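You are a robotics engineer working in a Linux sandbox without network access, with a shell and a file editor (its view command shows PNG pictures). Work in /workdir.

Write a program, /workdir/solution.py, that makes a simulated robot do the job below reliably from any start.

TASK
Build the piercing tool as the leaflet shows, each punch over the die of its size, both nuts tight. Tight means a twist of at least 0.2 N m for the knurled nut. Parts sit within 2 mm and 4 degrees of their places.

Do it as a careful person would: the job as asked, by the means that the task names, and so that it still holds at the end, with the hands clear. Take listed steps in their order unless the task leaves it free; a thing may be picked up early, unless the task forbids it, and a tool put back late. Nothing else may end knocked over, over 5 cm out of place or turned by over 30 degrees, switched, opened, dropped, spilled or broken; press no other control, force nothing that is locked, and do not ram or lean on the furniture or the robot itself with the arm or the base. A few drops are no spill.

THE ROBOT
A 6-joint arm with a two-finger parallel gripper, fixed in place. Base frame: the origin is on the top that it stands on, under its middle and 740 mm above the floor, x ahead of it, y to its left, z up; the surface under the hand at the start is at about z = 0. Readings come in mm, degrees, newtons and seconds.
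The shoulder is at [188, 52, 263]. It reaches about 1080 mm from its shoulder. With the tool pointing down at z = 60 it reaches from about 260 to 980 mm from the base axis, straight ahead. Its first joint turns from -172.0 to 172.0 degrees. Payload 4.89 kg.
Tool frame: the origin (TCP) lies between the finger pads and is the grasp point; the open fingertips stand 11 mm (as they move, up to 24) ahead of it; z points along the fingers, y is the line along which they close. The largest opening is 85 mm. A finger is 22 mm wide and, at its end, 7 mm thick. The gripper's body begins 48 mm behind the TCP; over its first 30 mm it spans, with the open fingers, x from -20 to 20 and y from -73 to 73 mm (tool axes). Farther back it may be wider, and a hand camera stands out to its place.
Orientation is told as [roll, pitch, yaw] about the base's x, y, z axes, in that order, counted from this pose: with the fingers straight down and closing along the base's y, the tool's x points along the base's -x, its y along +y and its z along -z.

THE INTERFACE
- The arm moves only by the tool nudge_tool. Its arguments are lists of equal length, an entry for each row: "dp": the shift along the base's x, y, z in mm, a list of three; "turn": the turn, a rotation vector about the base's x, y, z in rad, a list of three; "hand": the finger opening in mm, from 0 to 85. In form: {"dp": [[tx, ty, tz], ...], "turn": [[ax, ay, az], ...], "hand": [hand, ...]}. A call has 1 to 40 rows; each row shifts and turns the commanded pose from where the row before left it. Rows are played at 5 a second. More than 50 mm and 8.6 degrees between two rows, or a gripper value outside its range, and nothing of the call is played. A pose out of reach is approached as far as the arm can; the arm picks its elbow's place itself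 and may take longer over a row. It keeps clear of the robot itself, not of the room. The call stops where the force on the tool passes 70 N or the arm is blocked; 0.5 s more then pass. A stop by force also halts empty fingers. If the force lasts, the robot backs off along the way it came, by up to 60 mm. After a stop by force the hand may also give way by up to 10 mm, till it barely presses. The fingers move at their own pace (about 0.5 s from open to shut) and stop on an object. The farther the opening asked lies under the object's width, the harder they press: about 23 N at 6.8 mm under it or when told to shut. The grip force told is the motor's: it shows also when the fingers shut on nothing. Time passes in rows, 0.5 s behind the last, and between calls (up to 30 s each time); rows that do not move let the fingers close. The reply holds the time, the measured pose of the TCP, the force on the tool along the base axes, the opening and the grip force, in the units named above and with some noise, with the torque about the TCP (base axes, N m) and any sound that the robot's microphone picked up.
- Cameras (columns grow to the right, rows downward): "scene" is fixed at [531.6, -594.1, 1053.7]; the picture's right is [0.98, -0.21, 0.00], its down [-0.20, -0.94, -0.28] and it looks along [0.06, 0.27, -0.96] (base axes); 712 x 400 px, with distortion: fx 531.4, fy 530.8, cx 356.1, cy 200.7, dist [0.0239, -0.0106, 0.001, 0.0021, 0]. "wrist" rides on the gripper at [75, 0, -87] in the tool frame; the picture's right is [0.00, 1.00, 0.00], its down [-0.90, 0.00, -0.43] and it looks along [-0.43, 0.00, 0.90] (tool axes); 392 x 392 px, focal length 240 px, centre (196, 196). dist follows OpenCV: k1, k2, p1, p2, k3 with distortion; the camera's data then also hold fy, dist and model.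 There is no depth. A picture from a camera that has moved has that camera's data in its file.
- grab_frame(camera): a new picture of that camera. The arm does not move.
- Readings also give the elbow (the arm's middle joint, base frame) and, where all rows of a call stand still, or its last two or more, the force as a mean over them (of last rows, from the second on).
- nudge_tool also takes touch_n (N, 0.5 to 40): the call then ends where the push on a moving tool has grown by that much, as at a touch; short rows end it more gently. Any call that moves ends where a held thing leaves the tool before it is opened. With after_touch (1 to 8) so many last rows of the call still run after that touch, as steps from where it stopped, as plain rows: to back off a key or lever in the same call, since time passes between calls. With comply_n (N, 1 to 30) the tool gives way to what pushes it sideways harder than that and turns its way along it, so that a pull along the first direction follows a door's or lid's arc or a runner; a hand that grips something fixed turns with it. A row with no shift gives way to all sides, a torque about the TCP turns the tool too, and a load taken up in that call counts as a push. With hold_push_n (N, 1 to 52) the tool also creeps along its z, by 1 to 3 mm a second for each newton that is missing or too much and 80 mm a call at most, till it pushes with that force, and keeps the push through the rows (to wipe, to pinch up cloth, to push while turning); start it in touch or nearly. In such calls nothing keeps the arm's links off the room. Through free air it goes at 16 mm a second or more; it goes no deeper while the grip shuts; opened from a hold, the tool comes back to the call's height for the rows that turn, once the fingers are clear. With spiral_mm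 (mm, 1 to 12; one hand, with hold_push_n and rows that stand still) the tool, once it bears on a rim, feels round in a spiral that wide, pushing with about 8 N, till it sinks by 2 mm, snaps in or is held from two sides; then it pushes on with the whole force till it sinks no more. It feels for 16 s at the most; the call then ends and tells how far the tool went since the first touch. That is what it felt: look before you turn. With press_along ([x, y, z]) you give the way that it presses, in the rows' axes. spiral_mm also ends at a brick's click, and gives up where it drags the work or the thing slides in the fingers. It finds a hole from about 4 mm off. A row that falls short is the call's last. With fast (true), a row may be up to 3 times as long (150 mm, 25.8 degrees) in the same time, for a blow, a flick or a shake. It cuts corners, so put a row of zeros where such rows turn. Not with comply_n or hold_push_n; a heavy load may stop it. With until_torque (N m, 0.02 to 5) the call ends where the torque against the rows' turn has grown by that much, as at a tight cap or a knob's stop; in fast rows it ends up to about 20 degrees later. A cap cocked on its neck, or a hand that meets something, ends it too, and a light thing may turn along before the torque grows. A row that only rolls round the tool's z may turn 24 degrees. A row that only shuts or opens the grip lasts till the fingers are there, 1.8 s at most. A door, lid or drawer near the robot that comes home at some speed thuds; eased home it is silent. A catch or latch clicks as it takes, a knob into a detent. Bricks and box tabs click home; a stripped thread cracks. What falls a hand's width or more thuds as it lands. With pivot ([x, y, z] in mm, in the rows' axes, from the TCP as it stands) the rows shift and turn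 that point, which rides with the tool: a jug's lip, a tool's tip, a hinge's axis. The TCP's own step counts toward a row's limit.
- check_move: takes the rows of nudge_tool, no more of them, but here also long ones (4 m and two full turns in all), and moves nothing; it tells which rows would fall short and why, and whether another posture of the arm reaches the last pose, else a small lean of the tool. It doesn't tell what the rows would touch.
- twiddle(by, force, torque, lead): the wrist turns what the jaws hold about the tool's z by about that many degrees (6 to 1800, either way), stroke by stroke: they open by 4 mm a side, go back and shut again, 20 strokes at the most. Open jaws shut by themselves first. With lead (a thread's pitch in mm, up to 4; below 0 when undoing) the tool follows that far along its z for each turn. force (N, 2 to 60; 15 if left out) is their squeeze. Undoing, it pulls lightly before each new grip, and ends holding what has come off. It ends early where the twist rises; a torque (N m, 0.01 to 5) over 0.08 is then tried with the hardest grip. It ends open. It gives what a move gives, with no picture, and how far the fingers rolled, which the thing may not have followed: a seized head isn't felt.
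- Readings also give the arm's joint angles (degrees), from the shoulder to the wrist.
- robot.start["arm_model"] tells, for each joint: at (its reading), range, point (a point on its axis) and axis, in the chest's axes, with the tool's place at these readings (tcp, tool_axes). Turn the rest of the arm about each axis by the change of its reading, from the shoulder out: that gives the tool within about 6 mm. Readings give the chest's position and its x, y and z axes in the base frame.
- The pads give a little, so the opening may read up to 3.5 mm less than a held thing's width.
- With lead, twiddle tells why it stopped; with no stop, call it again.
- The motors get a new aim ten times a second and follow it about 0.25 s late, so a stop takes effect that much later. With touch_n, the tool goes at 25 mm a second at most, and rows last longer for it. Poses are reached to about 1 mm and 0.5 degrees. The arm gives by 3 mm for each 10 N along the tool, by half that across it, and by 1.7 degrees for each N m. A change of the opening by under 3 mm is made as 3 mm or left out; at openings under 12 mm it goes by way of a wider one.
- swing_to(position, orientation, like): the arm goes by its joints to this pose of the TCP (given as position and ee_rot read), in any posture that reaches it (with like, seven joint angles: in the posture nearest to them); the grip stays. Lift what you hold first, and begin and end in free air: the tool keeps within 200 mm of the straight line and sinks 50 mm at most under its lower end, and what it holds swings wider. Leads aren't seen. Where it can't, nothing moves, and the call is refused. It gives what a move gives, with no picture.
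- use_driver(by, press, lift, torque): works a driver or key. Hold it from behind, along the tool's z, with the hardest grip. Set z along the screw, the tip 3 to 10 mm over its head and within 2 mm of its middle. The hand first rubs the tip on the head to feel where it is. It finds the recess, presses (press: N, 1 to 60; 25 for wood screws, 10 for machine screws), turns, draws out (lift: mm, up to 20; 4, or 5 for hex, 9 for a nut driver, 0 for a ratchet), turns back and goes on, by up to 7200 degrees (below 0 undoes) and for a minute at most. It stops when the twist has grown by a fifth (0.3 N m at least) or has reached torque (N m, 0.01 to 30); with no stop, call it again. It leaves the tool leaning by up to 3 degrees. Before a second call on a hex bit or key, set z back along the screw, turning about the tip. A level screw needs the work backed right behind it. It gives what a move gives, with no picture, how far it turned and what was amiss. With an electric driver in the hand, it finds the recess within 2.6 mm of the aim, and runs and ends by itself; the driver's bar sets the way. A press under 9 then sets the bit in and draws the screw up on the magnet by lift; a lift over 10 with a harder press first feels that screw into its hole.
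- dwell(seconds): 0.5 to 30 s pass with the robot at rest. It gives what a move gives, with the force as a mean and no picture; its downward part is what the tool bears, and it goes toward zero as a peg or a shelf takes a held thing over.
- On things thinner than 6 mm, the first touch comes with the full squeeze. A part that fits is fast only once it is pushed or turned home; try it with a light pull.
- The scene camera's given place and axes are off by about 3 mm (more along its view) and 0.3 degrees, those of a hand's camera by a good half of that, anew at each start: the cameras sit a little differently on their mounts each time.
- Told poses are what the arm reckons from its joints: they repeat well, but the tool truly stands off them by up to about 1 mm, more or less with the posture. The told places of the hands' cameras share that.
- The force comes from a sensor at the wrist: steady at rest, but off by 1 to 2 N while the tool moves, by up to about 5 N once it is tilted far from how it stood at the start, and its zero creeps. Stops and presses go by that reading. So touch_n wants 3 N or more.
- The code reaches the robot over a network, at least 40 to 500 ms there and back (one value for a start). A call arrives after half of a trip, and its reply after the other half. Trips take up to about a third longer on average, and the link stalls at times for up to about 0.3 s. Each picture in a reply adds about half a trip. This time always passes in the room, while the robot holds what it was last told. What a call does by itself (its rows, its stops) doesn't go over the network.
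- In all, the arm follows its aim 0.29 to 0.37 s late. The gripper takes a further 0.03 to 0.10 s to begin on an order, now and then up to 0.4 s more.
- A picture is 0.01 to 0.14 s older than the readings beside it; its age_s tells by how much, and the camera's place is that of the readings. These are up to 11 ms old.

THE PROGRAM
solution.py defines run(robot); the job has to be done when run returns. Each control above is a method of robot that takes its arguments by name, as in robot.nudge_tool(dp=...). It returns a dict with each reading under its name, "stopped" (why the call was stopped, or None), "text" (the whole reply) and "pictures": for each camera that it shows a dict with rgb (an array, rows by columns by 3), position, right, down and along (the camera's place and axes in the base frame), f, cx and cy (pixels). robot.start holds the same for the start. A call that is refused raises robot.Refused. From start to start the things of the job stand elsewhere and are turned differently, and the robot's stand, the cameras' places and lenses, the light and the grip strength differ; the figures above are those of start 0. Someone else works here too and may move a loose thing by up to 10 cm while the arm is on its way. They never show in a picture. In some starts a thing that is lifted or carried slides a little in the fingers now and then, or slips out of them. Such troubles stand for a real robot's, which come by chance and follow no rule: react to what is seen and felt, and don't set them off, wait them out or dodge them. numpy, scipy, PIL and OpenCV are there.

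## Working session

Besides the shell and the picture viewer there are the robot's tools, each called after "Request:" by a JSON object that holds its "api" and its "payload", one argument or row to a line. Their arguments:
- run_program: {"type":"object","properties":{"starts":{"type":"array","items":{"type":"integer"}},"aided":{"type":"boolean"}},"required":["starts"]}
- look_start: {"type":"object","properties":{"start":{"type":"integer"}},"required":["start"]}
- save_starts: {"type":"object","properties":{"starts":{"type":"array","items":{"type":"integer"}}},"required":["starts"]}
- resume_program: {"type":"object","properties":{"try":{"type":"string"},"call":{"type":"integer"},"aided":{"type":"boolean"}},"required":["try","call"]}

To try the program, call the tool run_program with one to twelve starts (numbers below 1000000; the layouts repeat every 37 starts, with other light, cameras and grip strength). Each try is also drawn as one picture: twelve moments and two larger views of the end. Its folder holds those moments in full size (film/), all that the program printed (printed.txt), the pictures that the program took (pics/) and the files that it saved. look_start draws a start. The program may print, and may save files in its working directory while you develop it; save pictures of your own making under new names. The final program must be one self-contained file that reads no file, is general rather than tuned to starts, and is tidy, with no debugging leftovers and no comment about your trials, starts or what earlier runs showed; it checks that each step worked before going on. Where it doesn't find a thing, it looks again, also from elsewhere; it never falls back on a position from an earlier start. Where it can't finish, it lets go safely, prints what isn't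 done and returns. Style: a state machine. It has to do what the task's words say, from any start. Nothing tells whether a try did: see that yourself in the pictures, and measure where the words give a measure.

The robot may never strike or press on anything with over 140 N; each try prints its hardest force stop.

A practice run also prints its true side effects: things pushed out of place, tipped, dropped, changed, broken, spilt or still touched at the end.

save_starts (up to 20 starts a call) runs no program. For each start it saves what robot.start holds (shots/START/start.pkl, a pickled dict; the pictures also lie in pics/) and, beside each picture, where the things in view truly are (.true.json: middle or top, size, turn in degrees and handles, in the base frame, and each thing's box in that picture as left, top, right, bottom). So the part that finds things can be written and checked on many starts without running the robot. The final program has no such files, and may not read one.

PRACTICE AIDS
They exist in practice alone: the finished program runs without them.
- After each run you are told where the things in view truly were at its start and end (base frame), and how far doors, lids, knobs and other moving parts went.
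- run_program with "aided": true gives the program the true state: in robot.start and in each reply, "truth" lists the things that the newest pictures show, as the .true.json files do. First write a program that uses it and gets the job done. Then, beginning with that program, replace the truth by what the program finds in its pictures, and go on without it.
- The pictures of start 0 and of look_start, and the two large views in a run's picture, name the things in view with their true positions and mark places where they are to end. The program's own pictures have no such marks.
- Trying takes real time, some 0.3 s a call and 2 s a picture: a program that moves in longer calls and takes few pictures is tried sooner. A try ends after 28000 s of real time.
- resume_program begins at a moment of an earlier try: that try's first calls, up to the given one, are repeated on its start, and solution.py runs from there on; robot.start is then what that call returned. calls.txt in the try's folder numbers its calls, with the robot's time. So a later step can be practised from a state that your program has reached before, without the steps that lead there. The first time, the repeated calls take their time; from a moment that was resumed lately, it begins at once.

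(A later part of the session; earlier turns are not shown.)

```bash
cd /workdir && cat src/b_vision.py
```

```text
# ---------------------------------------------------------------- pictures

DARK_FLANK = 0.8    # a steel rod that lies on the bench looks so much thinner on either side


class View:
    """A picture with its camera, ready for colour and edge measurements."""

    def __init__(self, picture, blockers=(), mount=np.eye(4)):
        axes = np.array([picture["right"], picture["down"], picture["along"]], float).T
        self.told = frame(Rotation.from_matrix(axes).as_matrix(), picture["position"])
        self.camera = self.told @ mount
        self.focal = np.array([picture["f"], picture.get("fy", picture["f"])], float)
        self.centre = np.array([picture["cx"], picture["cy"]], float) - 0.5
        self.dist = np.array(picture.get("dist", np.zeros(5)), float)
        self.blockers = list(blockers)
        self.rgb = np.asarray(picture["rgb"], np.float32)[..., :3]
        self.size = np.array(self.rgb.shape[1::-1])
        red, green, blue = cv2.split(cv2.GaussianBlur(self.rgb, (0, 0), 0.7))
        level = (red + green + blue) / 3
        channels = np.dstack([level, 0.8 * (red - blue), green - (red + blue) / 2])
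        self.gx = cv2.Scharr(channels, cv2.CV_32F, 1, 0) / 32
        self.gy = cv2.Scharr(channels, cv2.CV_32F, 0, 1) / 32
        self.faint = 1.5 + 1.2 * float(np.median(np.linalg.norm(self.gx, axis=2)))
        red, green, blue = np.log(red + 8), np.log(green + 8), np.log(blue + 8)
        tone = np.dstack([(red + green + blue) / 3, red - blue, green - (red + blue) / 2])
        wood = (np.abs(tone[..., 1] - 0.52) < 0.26) & (np.abs(tone[..., 2] - 0.03) < 0.07)
        self.tone = tone - (np.median(tone[wood], 0) if wood.any() else np.zeros(3, np.float32))

    @property
    def eye(self):
        return self.camera[:3, 3]

    def project(self, points):
        q = (np.asarray(points, float) - self.eye) @ self.camera[:3, :3]
        xy = q[..., :2] / np.maximum(q[..., 2:], 1.0)
        if self.dist.any():
            k1, k2, p1, p2, k3 = self.dist[:5]
            x, y = np.moveaxis(np.clip(xy, -1.3, 1.3), -1, 0)
            r2 = x * x + y * y
            gain = 1 + r2 * (k1 + r2 * (k2 + r2 * k3))
            xy = np.stack([x * gain + 2 * p1 * x * y + p2 * (r2 + 2 * x * x),
                           y * gain + p1 * (r2 + 2 * y * y) + 2 * p2 * x * y], -1)
        return xy * self.focal + self.centre

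    def scale(self, point):
        """Pixels for each mm at that point."""
        return self.focal[0] / np.linalg.norm(point - self.eye)

    def along_sight(self, point, z):
        """The point at height z that shows in the same place as the given one."""
        return self.eye + (point - self.eye) * (z - self.eye[2]) / (point[2] - self.eye[2])

    def sees(self, points, others=()):
        uv = self.project(points)
        seen = ((uv > 3) & (uv < self.size - 4)).all(1)
        solids = [*self.blockers, *others]
        if solids and seen.any():
            middle = points[seen].mean(0)
            extent = np.linalg.norm(points[seen] - middle, axis=1).max()
            balls, ray = np.array([solid.ball for solid in solids]), middle - self.eye
            t = np.clip((balls[:, :3] - self.eye) @ ray / (ray @ ray), 0, 1)
            miss = np.linalg.norm(self.eye + t[:, None] * ray - balls[:, :3], axis=1) - balls[:, 3]
            for k in np.flatnonzero(miss < extent + 2):
                seen &= ~solids[k].hides(points, self.eye, 0.7)
        return seen

    def cover(self, solids, grow=0.0):
        """A mask of the pixels that the solids take up."""
        mask = np.zeros(self.rgb.shape[:2], np.uint8)
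        for solid in solids:
            uv = np.clip(self.project(solid.hull(grow)), -3000, 3000)
            cv2.fillConvexPoly(mask, cv2.convexHull(np.round(uv).astype(np.int32)), 1)
        return mask > 0

    def colour(self, finish):
        """How much each pixel looks like that finish (0 to 1), judged against the bench."""
        light, warm, green = cv2.split(self.tone)
        grey = ramp(-warm, 0.14, 0.3) * ramp(warm, -0.8, -0.65) * ramp(-green, -0.11, -0.06)
        if finish == "steel":
            return grey * ramp(light, -0.7, -0.3)
        if finish == "black":
            return grey * ramp(-light, 0.05, 0.35)
        if finish == "cream":
            return grey * ramp(light, 0.1, 0.35) * ramp(warm, -0.46, -0.38)
        if finish == "yellow":
            return ramp(green, 0.05, 0.11) * ramp(warm, -0.35, -0.22)
        if finish == "green":
            return ramp(green, 0.08, 0.14) * ramp(-warm, 0.3, 0.42)
        if finish == "blue":
            return ramp(-warm, 0.7, 0.9)
        wood = ramp(-np.abs(warm), -0.26, -0.16) * ramp(-np.abs(green), -0.08, -0.05)
        return wood if finish == "wood" else 1 - wood

    def sample(self, image, uv, smooth=cv2.INTER_LINEAR):
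        uv = np.asarray(uv, np.float32)
        return cv2.remap(image, uv if uv.ndim == 3 else uv[None], None, smooth)


class Plan:
    """A level square of the room, onto which views are laid flat."""

    def __init__(self, views, centre, reach, z, step, known=()):
        offsets = np.arange(-reach, reach + step, step)
        x, y = np.meshgrid(centre[0] + offsets, centre[1] + offsets)
        self.points, self.step = np.dstack([x, y, np.full_like(x, z)]), step
        self.layers = []
        for view in views:
            free = ~(view.cover(view.blockers, 2) | view.cover(known, 1))
            uv = view.project(self.points).astype(np.float32)
            near = 400 / np.linalg.norm(self.points - view.eye, axis=2)
            self.layers.append((view, uv, view.sample(free.astype(np.float32), uv) * near ** 4))
        self.seen = sum(weight for _, _, weight in self.layers)

    def laid(self, image_of):
        total = sum(view.sample(image_of(view), uv) * weight for view, uv, weight in self.layers)
        return (total / (self.seen + 1e-4)).astype(np.float32)

    def colour(self, finish):
        return self.laid(lambda view: view.colour(finish))

    def stencil(self, boxes, yaw, size):
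        """A mask of the (x0, x1, y0, y1) boxes, turned by the yaw."""
        n = int(size / self.step) + 1
        y, x = np.mgrid[-n:n + 1, -n:n + 1] * self.step
        c, s = np.cos(np.radians(yaw)), np.sin(np.radians(yaw))
        u, v = c * x + s * y, c * y - s * x
        inside = np.max([np.min([u - x0, x1 - u, v - y0, y1 - v], 0) for x0, x1, y0, y1 in boxes], 0)
        return ramp(inside, -self.step / 2, self.step / 2).astype(np.float32)

    def blur(self, image, mm):
        return cv2.GaussianBlur(image, (0, 0), mm / self.step)


class TopPlan(Plan):
    """The plan just over a plate, where a part stands out by edges that are not those of the things known."""

    def __init__(self, view, plate, z, things):
        higher = [solid for thing in things for solid in thing.solids if solid.pose[2, 3] > plate.middle[2] + 6]
        super().__init__([view], plate.middle, plate.shape.length / 2 + 50, z, 1.5, higher)
        known = np.zeros(view.rgb.shape[:2], np.uint8)
        for thing in things:
            for u, v in view.project(apply(thing.pose, outline(thing.shape, thing.pose, view)[0])):
                cv2.circle(known, (round(u), round(v)), 3, 1, -1)
        edges = ramp(np.sqrt((view.gx ** 2 + view.gy ** 2).sum(2)), 1.5 * view.faint, 3 * view.faint) * (1 - known)
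        self.busy = cv2.morphologyEx(self.laid(lambda _: edges), cv2.MORPH_CLOSE, np.ones((7, 7)))

    def colour(self, finish):
        return 1 - self.busy if finish == "wood" else self.busy * super().colour(finish)


def correlate(image, kernel):
    return cv2.filter2D(image, -1, kernel, borderType=cv2.BORDER_CONSTANT)


def find_flat(shape, plan, count=3):
    """The likeliest poses of a thing that lies flat on the bench, judged by its colour in the plan."""
    like = plan.colour(shape.finish)
    contrast = like - plan.colour("wood")
    size = np.hypot(*np.abs(shape.margin).reshape(-1, 2, 2).max((0, 2)))

    def respond(yaw):
        inside = plan.stencil(shape.footprint, yaw, size)
        outside = plan.stencil(shape.margin, yaw, size) * (1 - inside)
        merit = correlate(contrast, inside / inside.sum() - 0.7 * outside / outside.sum())
        return merit * (correlate(like, outside / outside.sum()) < 0.3) if isinstance(shape, Turned) else merit

    yaws = np.arange(0, 180 if isinstance(shape, (Plate, Rails)) else 360, min(450 / size, 15))
    merit = np.array([respond(yaw) for yaw in yaws])
    merit[:, plan.blur(like, min(size / 2, 35)) < 0.03] = 0
    rest = shift(z=-shape.radius if isinstance(shape, Turned) else -shape.height)
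    poses = []
    while len(poses) < count and merit.max() > 0.5:
        k, row, column = np.unravel_index(merit.argmax(), merit.shape)
        spot = plan.points[row, column]
        poses.append(shift(*spot) @ turn("z", yaws[k]) @ rest)
        merit[:, np.linalg.norm(plan.points - spot, axis=2) < 0.5 * size] = 0
    return poses


def find_blobs(finish, plan, size=9.0):
    """Points of the plan that show small round patches of that finish."""
    smooth = plan.blur(plan.colour(finish), size)
    xx, xy, yy = (cv2.Sobel(smooth, -1, *order) / 4 for order in ((2, 0), (1, 1), (0, 2)))
    roundness = -((xx + yy) / 2 + np.hypot((xx - yy) / 2, xy)) * (size / plan.step) ** 2
    peaks = (roundness == cv2.dilate(roundness, np.ones((11, 11)))) & (roundness > 0.035)
    return plan.points[peaks & (plan.blur(plan.colour("wood"), 2 * size) > 0.2)]


def outline(shape, pose, view, others=()):
    """The edge points and tangents that the view shows, and their share of all."""
    eye = apply(inverse(pose), view.eye)
    points, tangents = (np.vstack(part) for part in zip(*shape.edges(eye)))
    own = np.ones(len(points), bool)
    for solid in shape.opaque:
        own &= ~solid.hides(points, eye, -0.1)
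    points, tangents = points[own], tangents[own]
    if shape.finish == "steel" and abs(pose[2, 2]) < 0.7:
        points[:, :2] -= DARK_FLANK * unit(points[:, :2]) * tangents[:, 2:]
    seen = view.sees(apply(pose, points), others)
    return points[seen], tangents[seen], seen.sum() / max(len(seen), 1)


def normals(view, pose, points, tangents):
    uv = view.project(apply(pose, points))
    along = unit(view.project(apply(pose, points + 0.1 * tangents)) - uv)
    return uv, along[:, ::-1] * (1, -1)


def nearest_edges(view, uv, normal, reach):
    """Across each outline point: the offset of the picture's edge, and how sure it is."""
    steps = np.arange(-reach - 0.5, reach + 0.6, 0.25)
    xy = uv[:, None] + steps[:, None] * normal[:, None]
    gx, gy = (view.sample(g, xy, cv2.INTER_CUBIC) for g in (view.gx, view.gy))
    nx, ny = normal[:, 0, None, None], normal[:, 1, None, None]
    across = np.linalg.norm(gx * nx + gy * ny, axis=2)
    along = np.linalg.norm(gy * nx - gx * ny, axis=2)
    left, middle, right = across[:, :-2], across[:, 1:-1], across[:, 2:]
    sure = middle ** 2 / (middle ** 2 + 3 * along[:, 1:-1] ** 2 + view.faint ** 2)
    sure *= (middle > left) & (middle >= right)
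    merit = sure * middle ** 0.3 * np.exp(-0.5 * (steps[1:-1] / (0.7 * reach)) ** 2)
    pick = np.arange(len(uv)), merit.argmax(1)
    bend = np.minimum(left[pick] - 2 * middle[pick] + right[pick], -1e-6)
    fine = np.clip(0.5 * (left[pick] - right[pick]) / bend, -0.5, 0.5)
    return steps[1:-1][pick[1]] + 0.25 * fine, sure[pick]


def grain(view, rows, normal):
    """For each row of pixels: how much the picture changes along the normals rather than across them."""
    gx, gy = view.sample(view.gx, rows), view.sample(view.gy, rows)
    nx, ny = normal[:, :1].astype(np.float32), normal[:, 1:].astype(np.float32)
    across, along = ((gx * nx + gy * ny) ** 2).sum(2), ((gy * nx - gx * ny) ** 2).sum(2)
    return ((across - along) / (across + along + (2 * view.faint) ** 2)).mean(1)


def slide(shape, pose, view, reach, others=()):
    """Shift a pose over the bench to where its outline lies best on the picture's edges."""
    points, tangents, _ = outline(shape, pose, view, others)
    if len(points) < 8:
        return -1.0, pose
    thin = slice(None, None, len(points) // 200 + 1)
    uv, normal = normals(view, pose, points[thin], tangents[thin])
    top = apply(pose, (0, 0, shape.height))
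    offsets = np.arange(-reach, reach + 0.01, max(0.8 / view.scale(top), reach / 14))
    shifts = np.array([(x, y, 0) for x in offsets for y in offsets])
    xy = uv[None] + (view.project(top + shifts) - view.project(top))[:, None]
    merit = grain(view, xy, normal)
    return float(merit.max()), moved(pose, shifts[merit.argmax()])


def edge_equations(shape, pose, view, reach, basis, others=()):
    """Weighted linear equations for a small twist of the pose in the basis frame."""
    points, tangents, _ = outline(shape, pose, view, others)
    if len(points) < 4:
        return np.zeros((0, 6)), np.zeros(0)
    uv, normal = normals(view, pose, points, tangents)
    offset, sure = nearest_edges(view, uv, normal, reach)
    local = apply(inverse(basis) @ pose, points)
    motions = [np.tile(axis, (len(local), 1)) for axis in np.eye(3)]
    motions += [np.cross(axis, local) for axis in np.eye(3)]
    slopes = np.array([((view.project(apply(basis, local + 1e-4 * m)) - uv) * normal).sum(1) / 1e-4
                       for m in motions]).T
    weight = np.sqrt(sure / (1 + (offset / (0.35 * reach)) ** 2))
    return slopes * weight[:, None], offset * weight


def agreement(shape, pose, view, others=()):
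    """How well the outline lies on edges (0 to 1), and the share of it that is in view."""
    points, tangents, share = outline(shape, pose, view, others)
    if len(points) < 8:
        return 0.0, 0.0
    offset, sure = nearest_edges(view, *normals(view, pose, points, tangents), 1.5)
    return float((sure * np.exp(-0.5 * (offset / 0.7) ** 2)).mean()), share


def likeness(shape, pose, view, others=()):
    """How much the upper side shows the shape's finish (0 to 1), and a grain along its curves (-1 to 1)."""
    points, tangents = (np.vstack(part) for part in zip(*shape.crown(pose[2, :3])))
    seen = view.sees(apply(pose, points), others)
    if seen.sum() < 4:
        return 0.0, 0.0
    uv, normal = normals(view, pose, points[seen], tangents[seen])
    return float(view.sample(view.colour(shape.finish), uv).mean()), float(grain(view, uv[None], normal)[0])


def fit(shape, pose, views, slack, others=(), basis=None, reaches=(3, 3, 2, 2, 1.5)):
    """Refine a pose on the pictures' edges.

    The slack tells how far it is expected to be off, along (mm) and about
    (degrees) the axes of the basis frame, which is the part's own if not given.
    """
    basis = pose if basis is None else basis
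    stiffness = np.diag(1 / np.r_[slack[:3], np.radians(slack[3:])] ** 2)
    total, relative = np.zeros(6), inverse(basis) @ pose
    for reach in reaches:
        rows = [edge_equations(shape, pose, view, reach, basis, others) for view in views]
        slopes, offsets = np.vstack([r[0] for r in rows]), np.concatenate([r[1] for r in rows])
        step = np.linalg.solve(slopes.T @ slopes + stiffness, slopes.T @ offsets - stiffness @ total)
        total += step
        basis = basis @ twist(step)
        pose = basis @ relative
    return frame(Rotation.from_matrix(pose[:3, :3]).as_matrix(), pose[:3, 3])


def calibrate(views, pose):
    """From several views of the bolster: its pose, and the hand camera's place on its mount."""
    mount, total = np.eye(4), np.zeros(12)
    slack = np.r_[20, 20, 0.5, np.radians([0.1, 0.1, 5]), 2, 2, 4, np.radians([0.3, 0.3, 0.3])]
    stiffness = np.diag(1 / slack ** 2)
    for reach in (5, 4, 3, 3, 2, 2, 1.5, 1.5):
        slopes, offsets = [], []
        for view in views:
            of_part, offset = edge_equations(BOLSTER, pose, view, reach, pose)
            of_camera = edge_equations(BOLSTER, pose, view, reach, view.camera)[0]
            slopes.append(np.c_[of_part, -of_camera])
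            offsets.append(offset)
        slopes, offsets = np.vstack(slopes), np.concatenate(offsets)
        step = np.linalg.solve(slopes.T @ slopes + stiffness, slopes.T @ offsets - stiffness @ total)
        total += step
        pose, mount = pose @ twist(step[:6]), mount @ twist(step[6:])
        for view in views:
            view.camera = view.told @ mount
    return pose, mount
```

```bash
cd /workdir && cat src/c_bench.py
```

```text
# ---------------------------------------------------------------- what is where

@dataclass(eq=False)
class Thing:
    """A shape at a pose, with how well the pictures bear that out."""

    shape: object
    pose: np.ndarray
    score: float = 0.0

    @property
    def solids(self):
        return placed(self.shape.solids, self.pose)

    @property
    def middle(self):
        return apply(self.pose, (0, 0, self.shape.height / 2))

    @property
    def floor(self):
        return min(solid.hull()[:, 2].min() for solid in self.solids)

    @property
    def ceiling(self):
        return max(solid.hull()[:, 2].max() for solid in self.solids)


def solids_of(things):
    return [solid for thing in things for solid in thing.solids]


# How far a pose may be off, along (mm) and about (degrees) its three axes
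LEVEL = (6, 6, 0.05, 0.02, 0.02, 5)
RESTING = (6, 6, 5, 6, 3, 5)
SEATED = (1.0, 1.0, 0.1, 0.05, 0.05, 0.4)
ON_STUD = (0.4, 0.4, 1.0, 0.05, 0.05, 0.4)
GRIPPED = (0.15, 0.15, 0.4, 0.05, 0.6, 0.05)
SLID = (0.2, 0.15, 2.0, 0.05, 3.0, 0.05)
FOUND, SITS, LOST = 0.42, 0.33, 0.2


def showing(views, shape, pose, others):
    """The few views that show the shape best."""
    views = [view for view in views if (np.abs(view.project(pose[:3, 3]) / view.size - 0.5) < 0.6).all()]
    merit = [outline(shape, pose, view, others)[2] * view.scale(pose[:3, 3]) for view in views]
    return [views[k] for k in np.argsort(merit)[::-1][:3] if merit[k] > 0.45 * max(merit)]


def judged(shape, pose, views, others):
    scores, shares = np.array([agreement(shape, pose, view, others) for view in views]).T
    return Thing(shape, pose, float(scores @ shares / max(shares.sum(), 0.6)))


def borne_out(thing, views, others):
    """The thing, marked down where its colour or, if it lies, the grain of its surface is wrong."""
    if isinstance(thing.shape, (Turned, Plate)):
        finish, lengthwise = max(likeness(thing.shape, thing.pose, view, others) for view in views)
        thing.score *= ramp(finish, 0.1, 0.45)
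        if abs(thing.pose[2, 2]) < 0.3:
            thing.score *= ramp(-lengthwise if isinstance(thing.shape, Coil) else lengthwise, -0.6, 0.1)
    return thing


def located(thing, views, slack, others):
    """The thing as the views show it, close to its pose."""
    pose = fit(thing.shape, thing.pose, views, slack, others)
    return borne_out(judged(thing.shape, pose, views, others), views, others)


def settle(shape, pose, views, others, slack, reach):
    """The thing that fits the views best within reach of that pose, either way round."""
    views = showing(views, shape, pose, others)
    if not views:
        return Thing(shape, pose)
    ways = spun(pose, (0, 180) if isinstance(shape, Plate) else (0,))
    ways = [slide(shape, way, views[0], reach, others)[1] for way in ways]
    if isinstance(shape, Turned):
        basis = shift(*Thing(shape, ways[0]).middle)
        ways = [fit(shape, ways[0], views, slack, others, basis, (2.5, 2, 1.5))]
    else:
        ways = [fit(shape, way, views, slack, others, reaches=(5, 4, 3, 2, 1.5)) for way in ways]
    return borne_out(best(judged(shape, way, views, others) for way in ways), views, others)


def best(things):
    return max(things, key=lambda thing: thing.score, default=None)


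def find_fixture(shape, views, centre, reach, others=()):
    """The best match for something that stands level on the bench, or None."""
    plan = Plan(views, centre, reach, shape.height, 4.0, others)
    found = best(settle(shape, pose, views, others, LEVEL, 20) for pose in find_flat(shape, plan))
    return found if found and found.score > 0.7 * FOUND else None


def in_hand(held, tool, view, pushed):
    """The held thing anew, in the tool's frame: as it was gripped, unless the view shows that it slid.

    Unless it was pushed, it can only have slid down.
    """
    def refined(pose, slack):
        return judged(shape, fit(shape, pose, [view], slack, basis=pad), [view], ())

    shape, level = held.shape, unit(np.cross(tool[:3, 1], UP))
    pad = frame(np.c_[level, np.cross(UP, level), UP], apply(tool, (0, 0, fingertip(shape.width) - 5)))
    slides = [(sink, tilt) for sink in np.arange(-9 if pushed else -1.5, 12, 1.5) for tilt in range(-18, 19, 3)]
    slides += [(sink, side * tilt) for sink in (-3, 0, 3) for side in (-1, 1) for tilt in range(21, 100, 4)]
    guesses = [pad @ shift(z=-sink) @ turn("y", tilt) @ inverse(pad) @ tool @ held.pose for sink, tilt in slides]
    guesses.sort(key=lambda pose: -agreement(shape, pose, view)[0])
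    kept, slid = refined(tool @ held.pose, GRIPPED), best(refined(pose, SLID) for pose in guesses[:5])
    need = 0.1 + kept.score * (1 + ramp(angle(slid.pose[:3, 2], kept.pose[:3, 2]), 15, 45))
    found = slid if slid.score > max(need, 0.8 * FOUND) else kept
    return Thing(shape, inverse(tool) @ found.pose, found.score)


def fallen(shape, view, plan_at, level, others):
    """The likeliest poses of a round part that has come to rest anyhow on that level."""
    blobs = find_blobs(shape.finish, plan_at(level + min(shape.height, 25)))
    poses = [moved(way, view.along_sight(blob, level + share * shape.height) * (1, 1, 0) + level * UP)
             for blob in blobs for way, share in ((np.eye(4), 0.9), (shape.flipped, 0.4))[:2 if shape.neck else 1]]
    yaws = range(0, 360, 15) if shape.height < 40 else [way + off for way in (0, 180) for off in range(-6, 7, 3)]
    for spot in find_flat(shape, plan_at(level + shape.radius), 4):
        for fall in shape.falls:
            matches = [slide(shape, way @ fall, view, 4, others) for way in spun(spot, yaws)]
            matches = [borne_out(Thing(shape, pose, merit), [view], others) for merit, pose in matches]
            poses += [thing.pose for thing in sorted(matches, key=lambda thing: -thing.score)[:2]]
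    return poses


def propped(shape, pose, view, others):
    """The likeliest poses of a plate that shows about there, but leans on something."""
    leans = [turn("x", roll) for roll in (-28, -14, 14, 28)] + [turn("y", pitch) for pitch in (-16, -8, 8, 16)]
    matches = []
    for way in (pose @ spin @ lean for spin in spun(np.eye(4), (0, 180)) for lean in leans):
        middle = view.along_sight(pose[:3, 3], way[2, 3] - Thing(shape, way).floor)
        matches.append(slide(shape, frame(way[:3, :3], middle), view, 8, others))
    return [way for _, way in sorted(matches, key=lambda match: -match[0])[:2]]


class Bench:
    """What is known of the bench: its fixtures, the loose parts and the tool built so far."""

    def __init__(self):
        self.fixtures, self.loose, self.built = [], [], []
        self.sought = None      # the shape that is needed now
        self.mistaken = []      # where it seemed to be, but could not be had

    @property
    def things(self):
        return self.fixtures + self.loose + self.built

    def solids(self, without=None):
        return solids_of(thing for thing in self.things if thing is not without)

    def candidates(self, shape):
        return [thing for thing in self.loose if thing.shape is shape]

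    def doubts(self, thing):
        return sum(np.linalg.norm(thing.middle - spot) < 12 for spot in self.mistaken)

    def forget(self, thing):
        self.loose = [other for other in self.loose if other is not thing]
        self.mistaken.append(thing.middle)

    def in_the_way(self, thing):
        """Whether a loose thing lies on the tool."""
        return self.built[0].solids[0].distance(thing.middle * (1, 1, 0) + UP) < 5

    def update(self, views, centre, reach, astray=False):
        """Find anew the loose parts within reach of the centre; if astray, the sought one may lie anyhow."""
        def inside(thing):
            return thing.solids[0].distance(np.r_[centre[:2], thing.middle[2]]) < reach

        def in_sight(thing):
            share = max(outline(thing.shape, thing.pose, view, self.solids(thing))[2] for view in views)
            return share > (0.3 if thing.shape is self.sought and np.linalg.norm(thing.middle - centre) < 5 else 0.6)

        earlier = [thing for thing in self.loose if inside(thing) and in_sight(thing)]
        self.loose = [thing for thing in self.loose if thing not in earlier]
        for matches in (self.plates(views, centre, reach, earlier, astray), self.in_holder(views),
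                        self.turned(views, centre, reach, earlier, astray)):
            self.accept(list(filter(inside, matches)), views)

    def plates(self, views, centre, reach, earlier, astray):
        fixed = solids_of(self.built + [thing for thing in self.fixtures if thing.shape is not RAILS])
        plan = Plan(views, centre, reach + 110, 15.0, 4.0, fixed)
        for shape in filter(self.wanted, PLATES):
            poses = find_flat(shape, plan)
            if astray and shape is self.sought:
                poses += [way for pose in poses for way in propped(shape, pose, views[0], fixed)]
            for pose in [thing.pose for thing in earlier if thing.shape is shape] + poses:
                yield settle(shape, pose, views, fixed, RESTING, 8)

    def in_holder(self, views):
        for holder in self.fixtures:
            for x, diameter in HOLDER.holes * (holder.shape is HOLDER):
                for shape in filter(self.wanted, (PILLAR, *PUNCHES)):
                    if 0 < diameter - 2 * shape.sections[0][0] < 3:
                        pose = shift(*apply(holder.pose, (x, 0, HOLDER_FLOOR)))
                        yield settle(shape, pose, views, self.solids(), LEVEL, 2)

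    def turned(self, views, centre, reach, earlier, astray):
        known = self.solids()
        guesses = [(thing.shape, thing.pose) for thing in earlier if thing.shape in TURNED]
        for view in views:
            plan = Plan([view], view.along_sight(view.eye + view.camera[:3, 2], 15), 330, 15.0, 2.0, known)
            for finish in ("steel", "yellow"):
                for blob in find_blobs(finish, plan):
                    for shape in (shape for shape in TURNED if shape.finish == finish and self.wanted(shape)):
                        pose = shift(*view.along_sight(blob, 0.9 * shape.height)[:2])
                        if not any(other is shape and apart(guess, pose) < 5 for other, guess in guesses):
                            guesses.append((shape, pose))
        if astray and self.sought in TURNED:
            guesses += [(self.sought, pose) for pose in self.strays(views[0], centre, reach)]
        for shape, pose in guesses:
            if np.linalg.norm(Thing(shape, pose).middle[:2] - centre[:2]) < reach + 30:
                yield settle(shape, pose, views, known, LEVEL, 7 if abs(pose[2, 2]) > 0.9 else 2)

    def strays(self, view, centre, reach):
        """Poses in which the sought round part may lie on the bench, or on top of a plate."""
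        shape, known = self.sought, self.solids()
        poses = fallen(shape, view, lambda z: Plan([view], centre, reach + 50, z, 1.5, known), 0, known)
        for plate in (thing for thing in self.things if thing.shape in (BOLSTER, *PLATES)):
            level, body = apply(plate.pose, plate.shape.height * UP)[2], plate.solids[0]
            if body.distance(np.r_[centre[:2], level]) < reach:
                for pose in fallen(shape, view, lambda z: TopPlan(view, plate, z, self.things), level, known):
                    if body.distance(np.r_[Thing(shape, pose).middle[:2], level]) < 8:
                        poses.append(pose)
        return poses

    def wanted(self, shape):
        """How many parts of that shape are still to be built in."""
        return sum(seat.shape is shape for seat in SEATS[len(self.built) - 1:])

    def need(self, thing):
        """The score that a match has to reach.

        Spare ones have to be sure.  The sought one gets the benefit of the doubt, unless it was mistaken there before.
        """
        spare = len(self.candidates(thing.shape)) >= self.wanted(thing.shape)
        doubts = self.doubts(thing) - 1 if thing.shape is self.sought else 0
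        return FOUND - 0.1 * isinstance(thing.shape, Coil) + 0.12 * spare + 0.07 * doubts

    def accept(self, things, views):
        """Take in the best matches that lie neither in nor behind others."""
        fixed, known = solids_of(self.built), len(self.loose)
        for thing in sorted(things, key=lambda thing: self.need(thing) - thing.score):
            if isinstance(thing.shape, Plate) and any(other.shape is thing.shape for other in self.loose[known:]):
                continue
            need = self.need(thing)
            others = solids_of(self.loose)
            if thing.score > need and all(solid.distance(thing.middle) > 4 for solid in others + fixed):
                shown = showing(views, thing.shape, thing.pose, others)
                if shown and judged(thing.shape, thing.pose, shown, others).score > 0.8 * need:
                    self.loose.append(thing)
```

```bash
cd /workdir && cat src/d_arm.py src/e_grips.py
```

```text
# ---------------------------------------------------------------- the robot's shape

SHOULDER = np.array([60.0, 0.0, 263.0])
UPPER_ARM, FOREARM, SIDE_STEP, WRIST, HAND = 425.0, 392.0, 134.0, 100.0, 242.0
JOINT_LOW = np.array([-165, -90, 12, -60, 25, -171])
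JOINT_HIGH = np.array([165, 107, 161, 268, 155, 171])
TOOL_DOWN = frame(np.diag([-1.0, 1.0, -1.0]))
CAMERA = frame(np.array([(0, 1, 0), (-0.9032, 0, -0.4292), (-0.4292, 0, 0.9032)]).T, (75, 0, -87.5))
STAND = [Solid.box((-120, 160), (-210, 130), (68, 100)), Solid.rod(110, 0, 70),
         Solid.rod(78, 100, 335, x=SHOULDER[0]), Solid.rod(45, 100, 900, -85, -165)]
OPEN = 85.0
SQUEEZE = 28.0
FINGER_HALF = 11.0
TRAVEL_GAP = 66.0


def fingertip(opening):
    """How far the fingertips stand ahead of the TCP."""
    return float(np.sqrt(57.5 ** 2 - (opening / 2 - 5.7) ** 2) - 33.0)


def hand_solids(opening):
    """The fingers and the palm, in the tool frame."""
    tip, y = fingertip(opening), opening / 2
    solids = [Solid.box((-20, 20), (-26, 26), (-75, -48))]
    for side in (-1, 1):
        solids += [Solid.box((-11, 11), (side * y, side * (y + 7)), (tip - 38, tip)),
                   Solid.box((-8, 8), (side * (y + 6), side * (y + 13)), (tip - 38, tip - 5))]
        for a, b, half in (((y + 9, tip - 42), (13, -77), 20), ((y + 9, tip - 42), (y + 26, tip - 49), 14),
                           ((y + 26, tip - 49), (62, -90), 14)):
            a, b = np.array([0, side * a[0], a[1]]), np.array([0, side * b[0], b[1]])
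            solids.append(Solid(moved(swing(UP, b - a), (a + b) / 2), (half, 7, np.linalg.norm(b - a) / 2 + 6)))
    return solids


def hand_balls(opening):
    """Balls (x, y, z, radius) that fill out the hand, with room to spare behind the fingers."""
    tip, y = fingertip(opening), opening / 2
    balls = [(0, 0, z, 46) for z in range(-125, -280, -30)]
    balls += [(82, 0, -98, 26), (56, 0, -114, 14), (0, 0, -96, 44)]
    balls += [(-42, v, z, 20) for v in (-8, 8) for z in (-90, -108)]
    balls += [(x, v, -60, 14) for x in (-9, 9) for v in (-14, 0, 14)]
    for side in (-1, 1):
        balls += [(x, side * (y + out), tip - back, 0) for x in (-11, -5.5, 0, 5.5, 11)
                  for out, back in ((0, 0), (3.5, 0), (7.5, 0), (7.5, 8), (7.5, 16), (7.5, 26), (0, 12))]
        balls += [(x, side * (y + 7), tip - back, 6) for x in (-3, 3) for back in (13, 22, 31)]
        for t in np.linspace(0, 1, 4):
            for (v0, z0), (v1, z1), x in (((y + 9, tip - 42), (13, -77), 13), ((y + 26, tip - 49), (62, -90), 7)):
                balls += [(s * x, side * (v0 + t * (v1 - v0)), z0 + t * (z1 - z0), 10) for s in (-1, 1)]
    return np.array(balls, float)


def posture(poses):
    """For tool poses: joint angles, the wrist's second axis and balls that fill out the arm."""
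    poses = np.reshape(poses, (-1, 4, 4))
    x, z = poses[:, :3, 0], poses[:, :3, 2]
    centre = poses[:, :3, 3] - HAND * z - SHOULDER
    base = (np.arctan2(centre[:, 1], centre[:, 0])
            - np.arcsin(np.minimum(SIDE_STEP / np.hypot(centre[:, 0], centre[:, 1]), 1)))
    out = np.c_[np.cos(base), np.sin(base), np.zeros(len(base))]
    side = np.cross(UP, out)
    axis = unit(np.cross(z, side))
    wrist = centre - WRIST * axis
    far, high = (wrist * out).sum(1), wrist[:, 2]
    bend = np.arccos(np.clip((far ** 2 + high ** 2 - UPPER_ARM ** 2 - FOREARM ** 2)
                             / (2 * UPPER_ARM * FOREARM), -1, 1))
    lean = np.arctan2(far, high) - np.arctan2(FOREARM * np.sin(bend), UPPER_ARM + FOREARM * np.cos(bend))
    pitch = lean + bend + np.arctan2(axis[:, 2], (axis * out).sum(1))
    roll = np.arctan2((np.cross(x, axis) * z).sum(1), -(x * axis).sum(1))
    joints = np.degrees(np.c_[base, lean, bend, pitch, np.arccos((z * side).sum(1)), roll])
    elbow = UPPER_ARM * (np.sin(lean)[:, None] * out + np.cos(lean)[:, None] * UP)
    end = wrist - SIDE_STEP * side
    links = [(wrist - 15 * axis, centre, 4, 45), (end - 13 * side, wrist, 5, 45),
             (elbow + 7 * side, end + 7 * side, 12, 44), (elbow + 27 * side, elbow + 147 * side, 4, 60),
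             (138 * side, 138 * side + 0.15 * elbow, 3, 56), (138 * side + 0.85 * elbow, 138 * side + elbow, 3, 56),
             (138 * side + 0.2 * elbow, 138 * side + 0.8 * elbow, 15, 38)]
    balls = [np.c_[SHOULDER + a + t * (b - a), np.full(len(base), radius)]
             for a, b, count, radius in links for t in np.linspace(0, 1, count)]
    return joints, axis, np.stack(balls, 1)


def in_reach(poses):
    joints = posture(poses)[0]
    return ((joints > JOINT_LOW) & (joints < JOINT_HIGH)).all(1)


def gaps(poses, opening, obstacles, load=()):
    """For tool poses: the gaps from the arm, hand and load to the bench and to each obstacle."""
    poses = np.reshape(poses, (-1, 4, 4))
    solids = [*obstacles, *STAND]
    table = np.full((len(poses), len(solids) + 1), -np.inf)
    able = in_reach(poses)
    if not able.any():
        return table
    poses = poses[able]
    hand = np.vstack([hand_balls(opening), *load])
    points = np.einsum("nij,kj->nki", poses[:, :3, :3], hand[:, :3]) + poses[:, None, :3, 3]
    arm = posture(poses)[2]
    least = np.full((len(poses), len(solids) + 1), 40.0)
    for where, radius, among in ((points, hand[:, 3], solids), (arm[..., :3], arm[0, :, 3], obstacles)):
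        least[:, -1] = np.minimum(least[:, -1], (where[..., 2] - radius).min(1))
        low, high = (where - radius[:, None]).min(1) - 40, (where + radius[:, None]).max(1) + 40
        for k, solid in enumerate(among):
            hull = solid.hull()
            near = ((hull.min(0) < high) & (hull.max(0) > low)).all(1)
            least[near, k] = np.minimum(least[near, k], (solid.distance(where[near]) - radius).min(1))
    table[able] = least
    return table


def room(poses, opening, obstacles, load=()):
    return gaps(poses, opening, obstacles, load).min(1)


def underside(pose, opening, load=()):
    """The height of the lowest point of the hand and its load."""
    balls = np.vstack([hand_balls(opening), *load])
    return float((apply(pose, balls[:, :3])[:, 2] - balls[:, 3]).min())


def straight(a, b, step=45.0):
    """Poses along a straight line from a to b, without a."""
    rotation = Rotation.from_matrix(b[:3, :3] @ a[:3, :3].T).as_rotvec()
    count = int(np.ceil(max(apart(a, b) / step, np.degrees(np.linalg.norm(rotation)) / 8, 1e-6)))
    return [frame(cv2.Rodrigues(t * rotation)[0] @ a[:3, :3], (1 - t) * a[:3, 3] + t * b[:3, 3])
            for t in np.arange(1, count + 1) / count]


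def around(a, b):
    """Poses from a to b, without a, that pass round the base and keep the wrist off its stops."""
    ends = []
    for pose in (a, b):
        x, y, z = pose[:3, 3] - SHOULDER
        bearing = np.degrees(np.arctan2(y, x))
        ends.append(np.r_[bearing, np.hypot(x, y), z, posture(pose)[0][0, 5],
                          turn("z", -bearing)[:3, :3] @ pose[:3, 2]])
    poses = []
    for t in np.linspace(0, 1, 61):
        bearing, far, z, roll, *way = (1 - t) * ends[0] + t * ends[1]
        pose = moved(turn("z", bearing) @ shift(far, 0, z) @ swing(-UP, way) @ TOOL_DOWN, SHOULDER)
        poses.append(pose @ turn("z", roll - posture(pose)[0][0, 5]))
    kept = [a]
    for pose, after in zip(poses[1:], poses[2:]):
        if len(straight(kept[-1], after)) > 1:
            kept += straight(kept[-1], pose)
    return kept[1:] + straight(kept[-1], b)


def raised(pose, height, opening, obstacles, load=()):
    """The pose lifted to that height, as straight up as the arm's reach and the obstacles allow."""
    out = unit((pose[:3, 3] - SHOULDER) * (1, 1, 0))
    rise = max(height - pose[2, 3], 0)
    need = np.clip(room(pose, opening, obstacles, load)[0] - 1, -40, 8)
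    options = [moved(pose, rise * (UP + lean * out)) for lean in (0, -0.3, 0.3, -0.6, 0.6, -1, 1, -1.5)]
    for option in options:
        if room(straight(pose, option, 25), opening, obstacles, load).min() >= need:
            return option
    return options[int(in_reach(options).argmax())]


def way_out(pose, opening, obstacles, load=()):
    """The poses that lead sideways from under whatever bars the way up; mostly there are none."""
    need = np.clip(room(pose, opening, obstacles, load)[0] - 1, -40, 8)
    for step in [np.zeros(3), *(apply(turn("z", way), (far, 0, 0)) for far in (25, 50, 80) for way in range(0, 360, 45))]:
        aside = moved(pose, step)
        top = raised(aside, pose[2, 3] + 100, opening, obstacles, load)
        if room(straight(pose, aside, 10) + straight(aside, top, 15), opening, obstacles, load).min() >= need:
            return straight(pose, aside, 15) if step.any() else []
    return []


def route(start, goal, opening, obstacles, load=()):
    """The poses of the lowest clear way up, across and down, else of the widest; None if there is none."""
    def gap(leg):
        return room(leg, opening, obstacles, load).min()

    leave, arrive = np.minimum(room([start, goal], opening, obstacles, load) - 1, 8)
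    low = max(pose[2, 3] + TRAVEL_GAP - underside(pose, opening, load) for pose in (start, goal))
    widest, way = 1.0, None
    for height in low + np.array([0, 25, 50, 80, 120, 170, 230, 300]):
        a, b = (raised(pose, height, opening, obstacles, load) for pose in (start, goal))
        up, across, down = straight(start, a, 30), around(a, b), straight(b, goal, 30)
        width = gap([a, *across])
        if width > widest + 1 and gap(up) >= leave and gap(down) >= max(arrive, 0):
            widest = width
            way = (up if apart(start, a) > 1 else []) + across + (down if apart(b, goal) > 1 else [])
        if widest > 16:
            break
    return way


def vantages(target, distance, roll):
    """Tool poses that show the target amid the hand camera's clear field, best first."""
    x, y, _ = target - SHOULDER
    towards = shift(*target) @ turn("z", np.degrees(np.arctan2(y, x)))
    behind = TOOL_DOWN @ shift(z=-distance) @ turn("x", -14) @ inverse(CAMERA)
    ways = [(lean, spin) for lean in (0, 12, -12, 24, -24, 36, -36, 48) for spin in ALL_ROUND]
    poses = np.array([towards @ turn("y", -lean) @ turn("z", spin) @ behind for lean, spin in ways])
    cost = np.abs(np.array(ways)[:, 0]) / 12 + np.abs(posture(poses)[0][:, 5] - roll) / 40
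    return poses[np.argsort(cost)]


# ---------------------------------------------------------------- moving

class Setback(Exception):
    """A step did not work out; the job decides what to try next."""


class Arm:
    """The robot's controls, in terms of poses."""

    def __init__(self, robot):
        self.robot, self.reading = robot, robot.start
        self.hand = OPEN
        self.mount = np.eye(4)

    @property
    def pose(self):
        axes = Rotation.from_euler("xyz", self.reading["ee_rot"], degrees=True).as_matrix()
        return frame(axes @ TOOL_DOWN[:3, :3], self.reading["position"])

    @property
    def opening(self):
        return self.reading["opening"]

    @property
    def roll(self):
        return self.reading["joint angles"][-1]

    def rows(self, poses):
        """The shifts and turns that lead from here through the poses."""
        steps = list(zip([self.pose, *poses], poses))
        return ([(b[:3, 3] - a[:3, 3]).tolist() for a, b in steps],
                [Rotation.from_matrix(b[:3, :3] @ a[:3, :3].T).as_rotvec().tolist() for a, b in steps])

    def play(self, shifts, turns=None, rest=0, **options):
        """Play rows and then so many still ones; tell why the robot stopped, if it did."""
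        still = [[0.0, 0.0, 0.0]]
        turns = still * len(shifts) if turns is None else turns
        shifts = [[float(v) for v in row] for row in shifts] + still * rest
        turns = [[float(v) for v in row] for row in turns] + still * rest
        for first in range(0, len(shifts), 40):
            some = slice(first, first + 40)
            self.reading = self.robot.nudge_tool(
                dp=shifts[some], turn=turns[some], hand=[float(self.hand)] * len(shifts[some]), **options)
            if self.reading["stopped"]:
                return self.reading["stopped"]
        return None

    def follow(self, poses, rest=1, **options):
        return self.play(*self.rows(poses), rest=rest, **options)

    def can_follow(self, poses):
        poses = poses[::-(len(poses) // 40 + 1)][::-1]
        shifts, turns = self.rows(poses)
        answer = self.robot.check_move(dp=shifts, turn=turns, hand=[float(self.hand)] * len(shifts))
        return "would fall short" not in answer["text"]

    def travel(self, goals, obstacles, load=(), beyond=None):
        """Go to the first goal with a clear way to it and a pose in reach beyond; tell which, or None."""
        opening = max(self.hand, self.opening)
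        out = way_out(self.pose, opening, obstacles, load)
        for index, goal in enumerate(goals):
            path = route([self.pose, *out][-1], goal, opening, obstacles, load)
            if path is not None and self.can_follow(out + path + ([] if beyond is None else [beyond[index]])):
                self.go(out + path)
                return index
        return None

    def go(self, path, **options):
        stopped = self.follow(path, **options)
        if not stopped and 1.5 < apart(self.pose, path[-1]) < 15:
            stopped = self.follow(straight(self.pose, path[-1]), **options)
        if stopped or apart(self.pose, path[-1]) > 4:
            raise Setback(stopped or "the arm fell short")

    def set_hand(self, opening, rest=3):
        self.hand = float(np.clip(opening, 0, OPEN))
        return self.play([], rest=rest)

    def twiddle(self, degrees, lead, torque):
        """Turn what is between the fingers; tell how far they rolled, and the twist that they came up against."""
        self.reading = self.robot.twiddle(by=float(degrees), force=SQUEEZE, lead=lead, torque=torque)
        self.hand, stopped = self.opening, self.reading["stopped"] or ""
        short_of = re.search(r"at about ([\d.]+) N m", stopped)
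        if stopped and not short_of and "torque" not in stopped:
            raise Setback(stopped)
        return self.reading["fingers rolled"], float(short_of[1]) if short_of else torque if stopped else 0.0

    def look(self, camera="wrist"):
        picture = self.robot.grab_frame(camera=camera)["pictures"][camera]
        hand = placed(hand_solids(self.opening), self.pose)
        if camera == "wrist":
            return View({**picture, "position": (self.pose @ CAMERA)[:3, 3]}, hand, self.mount)
        balls = np.vstack([posture(self.pose)[2][0], *(
            np.r_[apply(self.pose, ball[:3]), ball[3]] for ball in hand_balls(self.opening) if ball[3] > 15)])
        return View(picture, hand + STAND + [Solid.rod(r, z - r, z + r, x, y) for x, y, z, r in balls])


# ---------------------------------------------------------------- grips

LEANS = (0, 10, -10, 20, -20, 30, -30, 38, -38, 45, -45, 55, -55, 90, -90)
WIDE, NARROW = 14.0, 8.0
DRAW = 30.0


@dataclass
class Grip:
    """Where the tool takes a part, how that then lies in its frame, and whether it can be seated so."""

    tool: np.ndarray
    held: np.ndarray
    opening: float
    direct: bool
    cost: float


def grip_frame(shape, hold, lean, depth=np.inf):
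    """The leaning tool in a part's frame.

    The fingers' lowest corner is at the hold, and their leading one at most the depth past the axis.
    """
    corner = FINGER_HALF * (np.cos(np.radians(lean)) + abs(np.sin(np.radians(lean))))
    return (shift(np.sign(lean) * max(corner - depth, 0), 0, hold + corner) @ turn("y", lean) @ TOOL_DOWN
            @ shift(z=FINGER_HALF - fingertip(shape.width)))


def purchase(shape, tool):
    """How many mm of a round part the pads bear on, for a tool pose in its frame."""
    heights = np.arange(shape.neck, shape.height - min(shape.chamfer, 1), 0.25)
    x, _, z = apply(inverse(tool), heights[:, None] * UP).T
    return 0.25 * np.sum((np.abs(x) < FINGER_HALF) & (np.abs(z - fingertip(shape.width) + 18) < 18))


def grip_frames(part, lean):
    """The tool poses in a part's frame that give a firm hold with that lean, and what speaks against them."""
    shape = part.shape
    if isinstance(shape, Plate):
        return [(spin @ grip_frame(shape, hold, lean), rank)
                for rank, hold in enumerate(shape.holds) for spin in spun(np.eye(4), (0, 180))]
    way, holds = (shape.flipped, (1.5,)) if part.pose[2, 2] < -0.7 else (np.eye(4), shape.holds)
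    depths = (np.inf, shape.radius - 1.3) if lean else (np.inf,)
    frames = [(way @ grip_frame(shape, hold, lean, depth), rank + 2 * shallow)
              for rank, hold in enumerate(holds) for shallow, depth in enumerate(depths)]
    return [(tool, cost + max(7 - purchase(shape, tool), 0)) for tool, cost in frames if purchase(shape, tool) > 3]


def rests(held):
    """The poses in which a held part may be set down: upright, lying or, failing these, as it hangs."""
    shape = held.shape
    hanging = Thing(shape, TOOL_DOWN @ held.pose)
    poses = [np.eye(4), *shape.falls[:1]] if held.score > LOST else []
    poses += [moved(hanging.pose, -np.r_[hanging.middle[:2], hanging.floor])]
    drops = [max(1.5 - underside(pose @ inverse(held.pose), shape.width + NARROW), 0) for pose in poses]
    return [moved(pose, drop * UP) for pose, drop in zip(poses, drops) if drop < 4 or pose is poses[-1]]


def load_of(thing):
    """Points (as balls without radius) that fill out a thing."""
    grids = [apply(solid.pose, np.stack(np.meshgrid(
        *(np.linspace(-half, half, int(half / 8) + 2) for half in solid.half)), -1).reshape(-1, 3))
        for solid in thing.solids]
    return [np.c_[grid, np.zeros(len(grid))] for grid in grids]


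def drawbacks(poses, opening, obstacles, roll=None, least=0.8):
    """What speaks against tool poses that are reached from above; infinite where they lack the least gap."""
    poses = np.reshape(poses, (-1, 4, 4))
    cost = np.zeros(len(poses))
    for rise in (0, 0.4 * DRAW, DRAW):
        fits = np.isfinite(cost)
        table = gaps(shift(z=rise) @ poses[fits], opening, obstacles)
        cost[fits] += np.where(table.min(1) > least, (np.maximum(7 - table, 0) ** 2).sum(1) / 15, np.inf)
    joints = posture(poses)[0]
    margin = np.minimum(joints - JOINT_LOW, JOINT_HIGH - joints).min(1)
    return cost + 4 * ramp(-margin, -18, 0) + (0 if roll is None else np.abs(joints[:, 5] - roll) / 150)


def placings(held, places, obstacles, roll=None, least=-1.2):
    """Those of the places where a held thing can be put, with their costs, best first."""
    tools = [place @ inverse(held.pose) for place in places]
    costs = drawbacks(tools, held.shape.width + NARROW, obstacles, roll, least)
    return [(places[k], costs[k]) for k in np.argsort(costs) if np.isfinite(costs[k])]


def onward_cost(part, held, place, obstacles):
    """Whether a part held so can be seated, and the cost of that or of first setting it down better."""
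    ways = placings(held, place @ held.shape.twins, obstacles, least=0.8)
    if ways:
        return True, ways[0][1]
    return False, 25 if underside(inverse(held.pose), part.shape.width) > 1 else 50 if part.pose[2, 2] < 0.7 else np.inf


def grips(part, place, obstacles, roll):
    """The ways to take a part that is to go to that place, best first."""
    shape, found = part.shape, []
    spins = part.pose[None]
    if isinstance(shape, Turned):
        spins = part.pose @ shape.twins
        spins = spins[(np.abs(spins[:, 2, 1]) < 0.14) & ((spins[:, 2, 2] > -0.7) | (shape.neck > 0))]
    for lean in LEANS:
        if sum(grip.direct and grip.cost < abs(lean) / 8 + 3 for grip in found) >= 2:
            break
        for tool, cost in grip_frames(part, lean):
            wide, narrow = (drawbacks(spins @ tool, shape.width + gap, obstacles + part.solids, roll)
                            for gap in (WIDE, NARROW))
            costs = np.minimum(wide, narrow + 1) + abs(lean) / 8 + cost
            if np.isfinite(costs).any():
                direct, onward = onward_cost(part, Thing(shape, inverse(tool)), place, obstacles)
                openings = shape.width + np.where(wide < narrow + 1, WIDE, NARROW)
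                found += [Grip(spins[k] @ tool, inverse(tool), openings[k], direct, costs[k] + onward)
                          for k in np.flatnonzero(np.isfinite(costs + onward))]
    return sorted(found, key=lambda grip: grip.cost)


def by_ends(part):
    """Whether a part lies on its side and is short enough to be pinched by its ends."""
    return abs(part.pose[2, 2]) < 0.8 and isinstance(part.shape, Turned) and part.shape.height < 60


def escapes(part, obstacles, towards):
    """The shifts that slide a part into the open, best first; a long round one has to go along its axis."""
    rim = np.vstack([solid.hull() for solid in part.solids])
    points = np.vstack([rim, *((rim + np.roll(rim, k, 0)) / 2 for k in range(1, 8))])
    points[:, 2] = part.middle[2]
    solids = [solid for solid in [*obstacles, *STAND] if solid.hull()[:, 2].max() > part.floor + 3]

    def merit(step):
        way, far = np.linspace(0, 1, 9), np.linalg.norm(step)
        free = np.array([min(solid.distance(points + t * step).min() for solid in solids) for t in way])
        rubbing = min(free[0], 3) - (free + 0.05 * far * way).min()
        return min(free[-1], 30) - 3 * max(rubbing, 0) - 0.1 * far + 0.04 * step @ unit(towards - part.middle)

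    rolls = abs(part.pose[2, 2]) < 0.5 and not by_ends(part)
    ahead, ways = (unit(part.pose[:3, 2] * (1, 1, 0)), (0, 180)) if rolls else (np.eye(3)[0], ALL_ROUND)
    steps = [apply(turn("z", way), far * ahead) for way in ways for far in (30, 55, 80, 110, 140)]
    return sorted(steps, key=merit, reverse=True)


def drags(part, opening, step, obstacles, roll):
    """Tool poses that make that step with the fingertips on top of a part, or at its ends; best first."""
    top = part.middle[2] + part.shape.height / 2 if part.pose[2, 2] > 0.9 else part.ceiling
    level, spins = (part.floor + 2, (90, 270)) if by_ends(part) else (top, ALL_ROUND)
    axis = turn("z", np.degrees(np.arctan2(part.pose[1, 2], part.pose[0, 2])))
    spins = spun(shift(*part.middle[:2], level + fingertip(opening)) @ axis, spins) @ TOOL_DOWN
    tools = np.vstack([spins @ shift(offset) for offset in (0, 4, -4, 7, -7)])
    costs = drawbacks(tools, opening, obstacles, roll) + drawbacks(shift(*step) @ tools, opening, obstacles)
    costs += np.linalg.norm((tools[:, :3, 3] - part.middle)[:, :2], axis=1)
    return [tools[k] for k in np.argsort(costs) if np.isfinite(costs[k])]


def hover(tool, opening, height, obstacles):
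    """The pose over a grip from which the hand, clear of that height, looks at the part."""
    rise = max(TRAVEL_GAP, height + 22) - underside(tool, opening)
    return raised(moved(tool, np.clip(rise, 0, DRAW) * UP), tool[2, 3] + rise, opening, obstacles)
```

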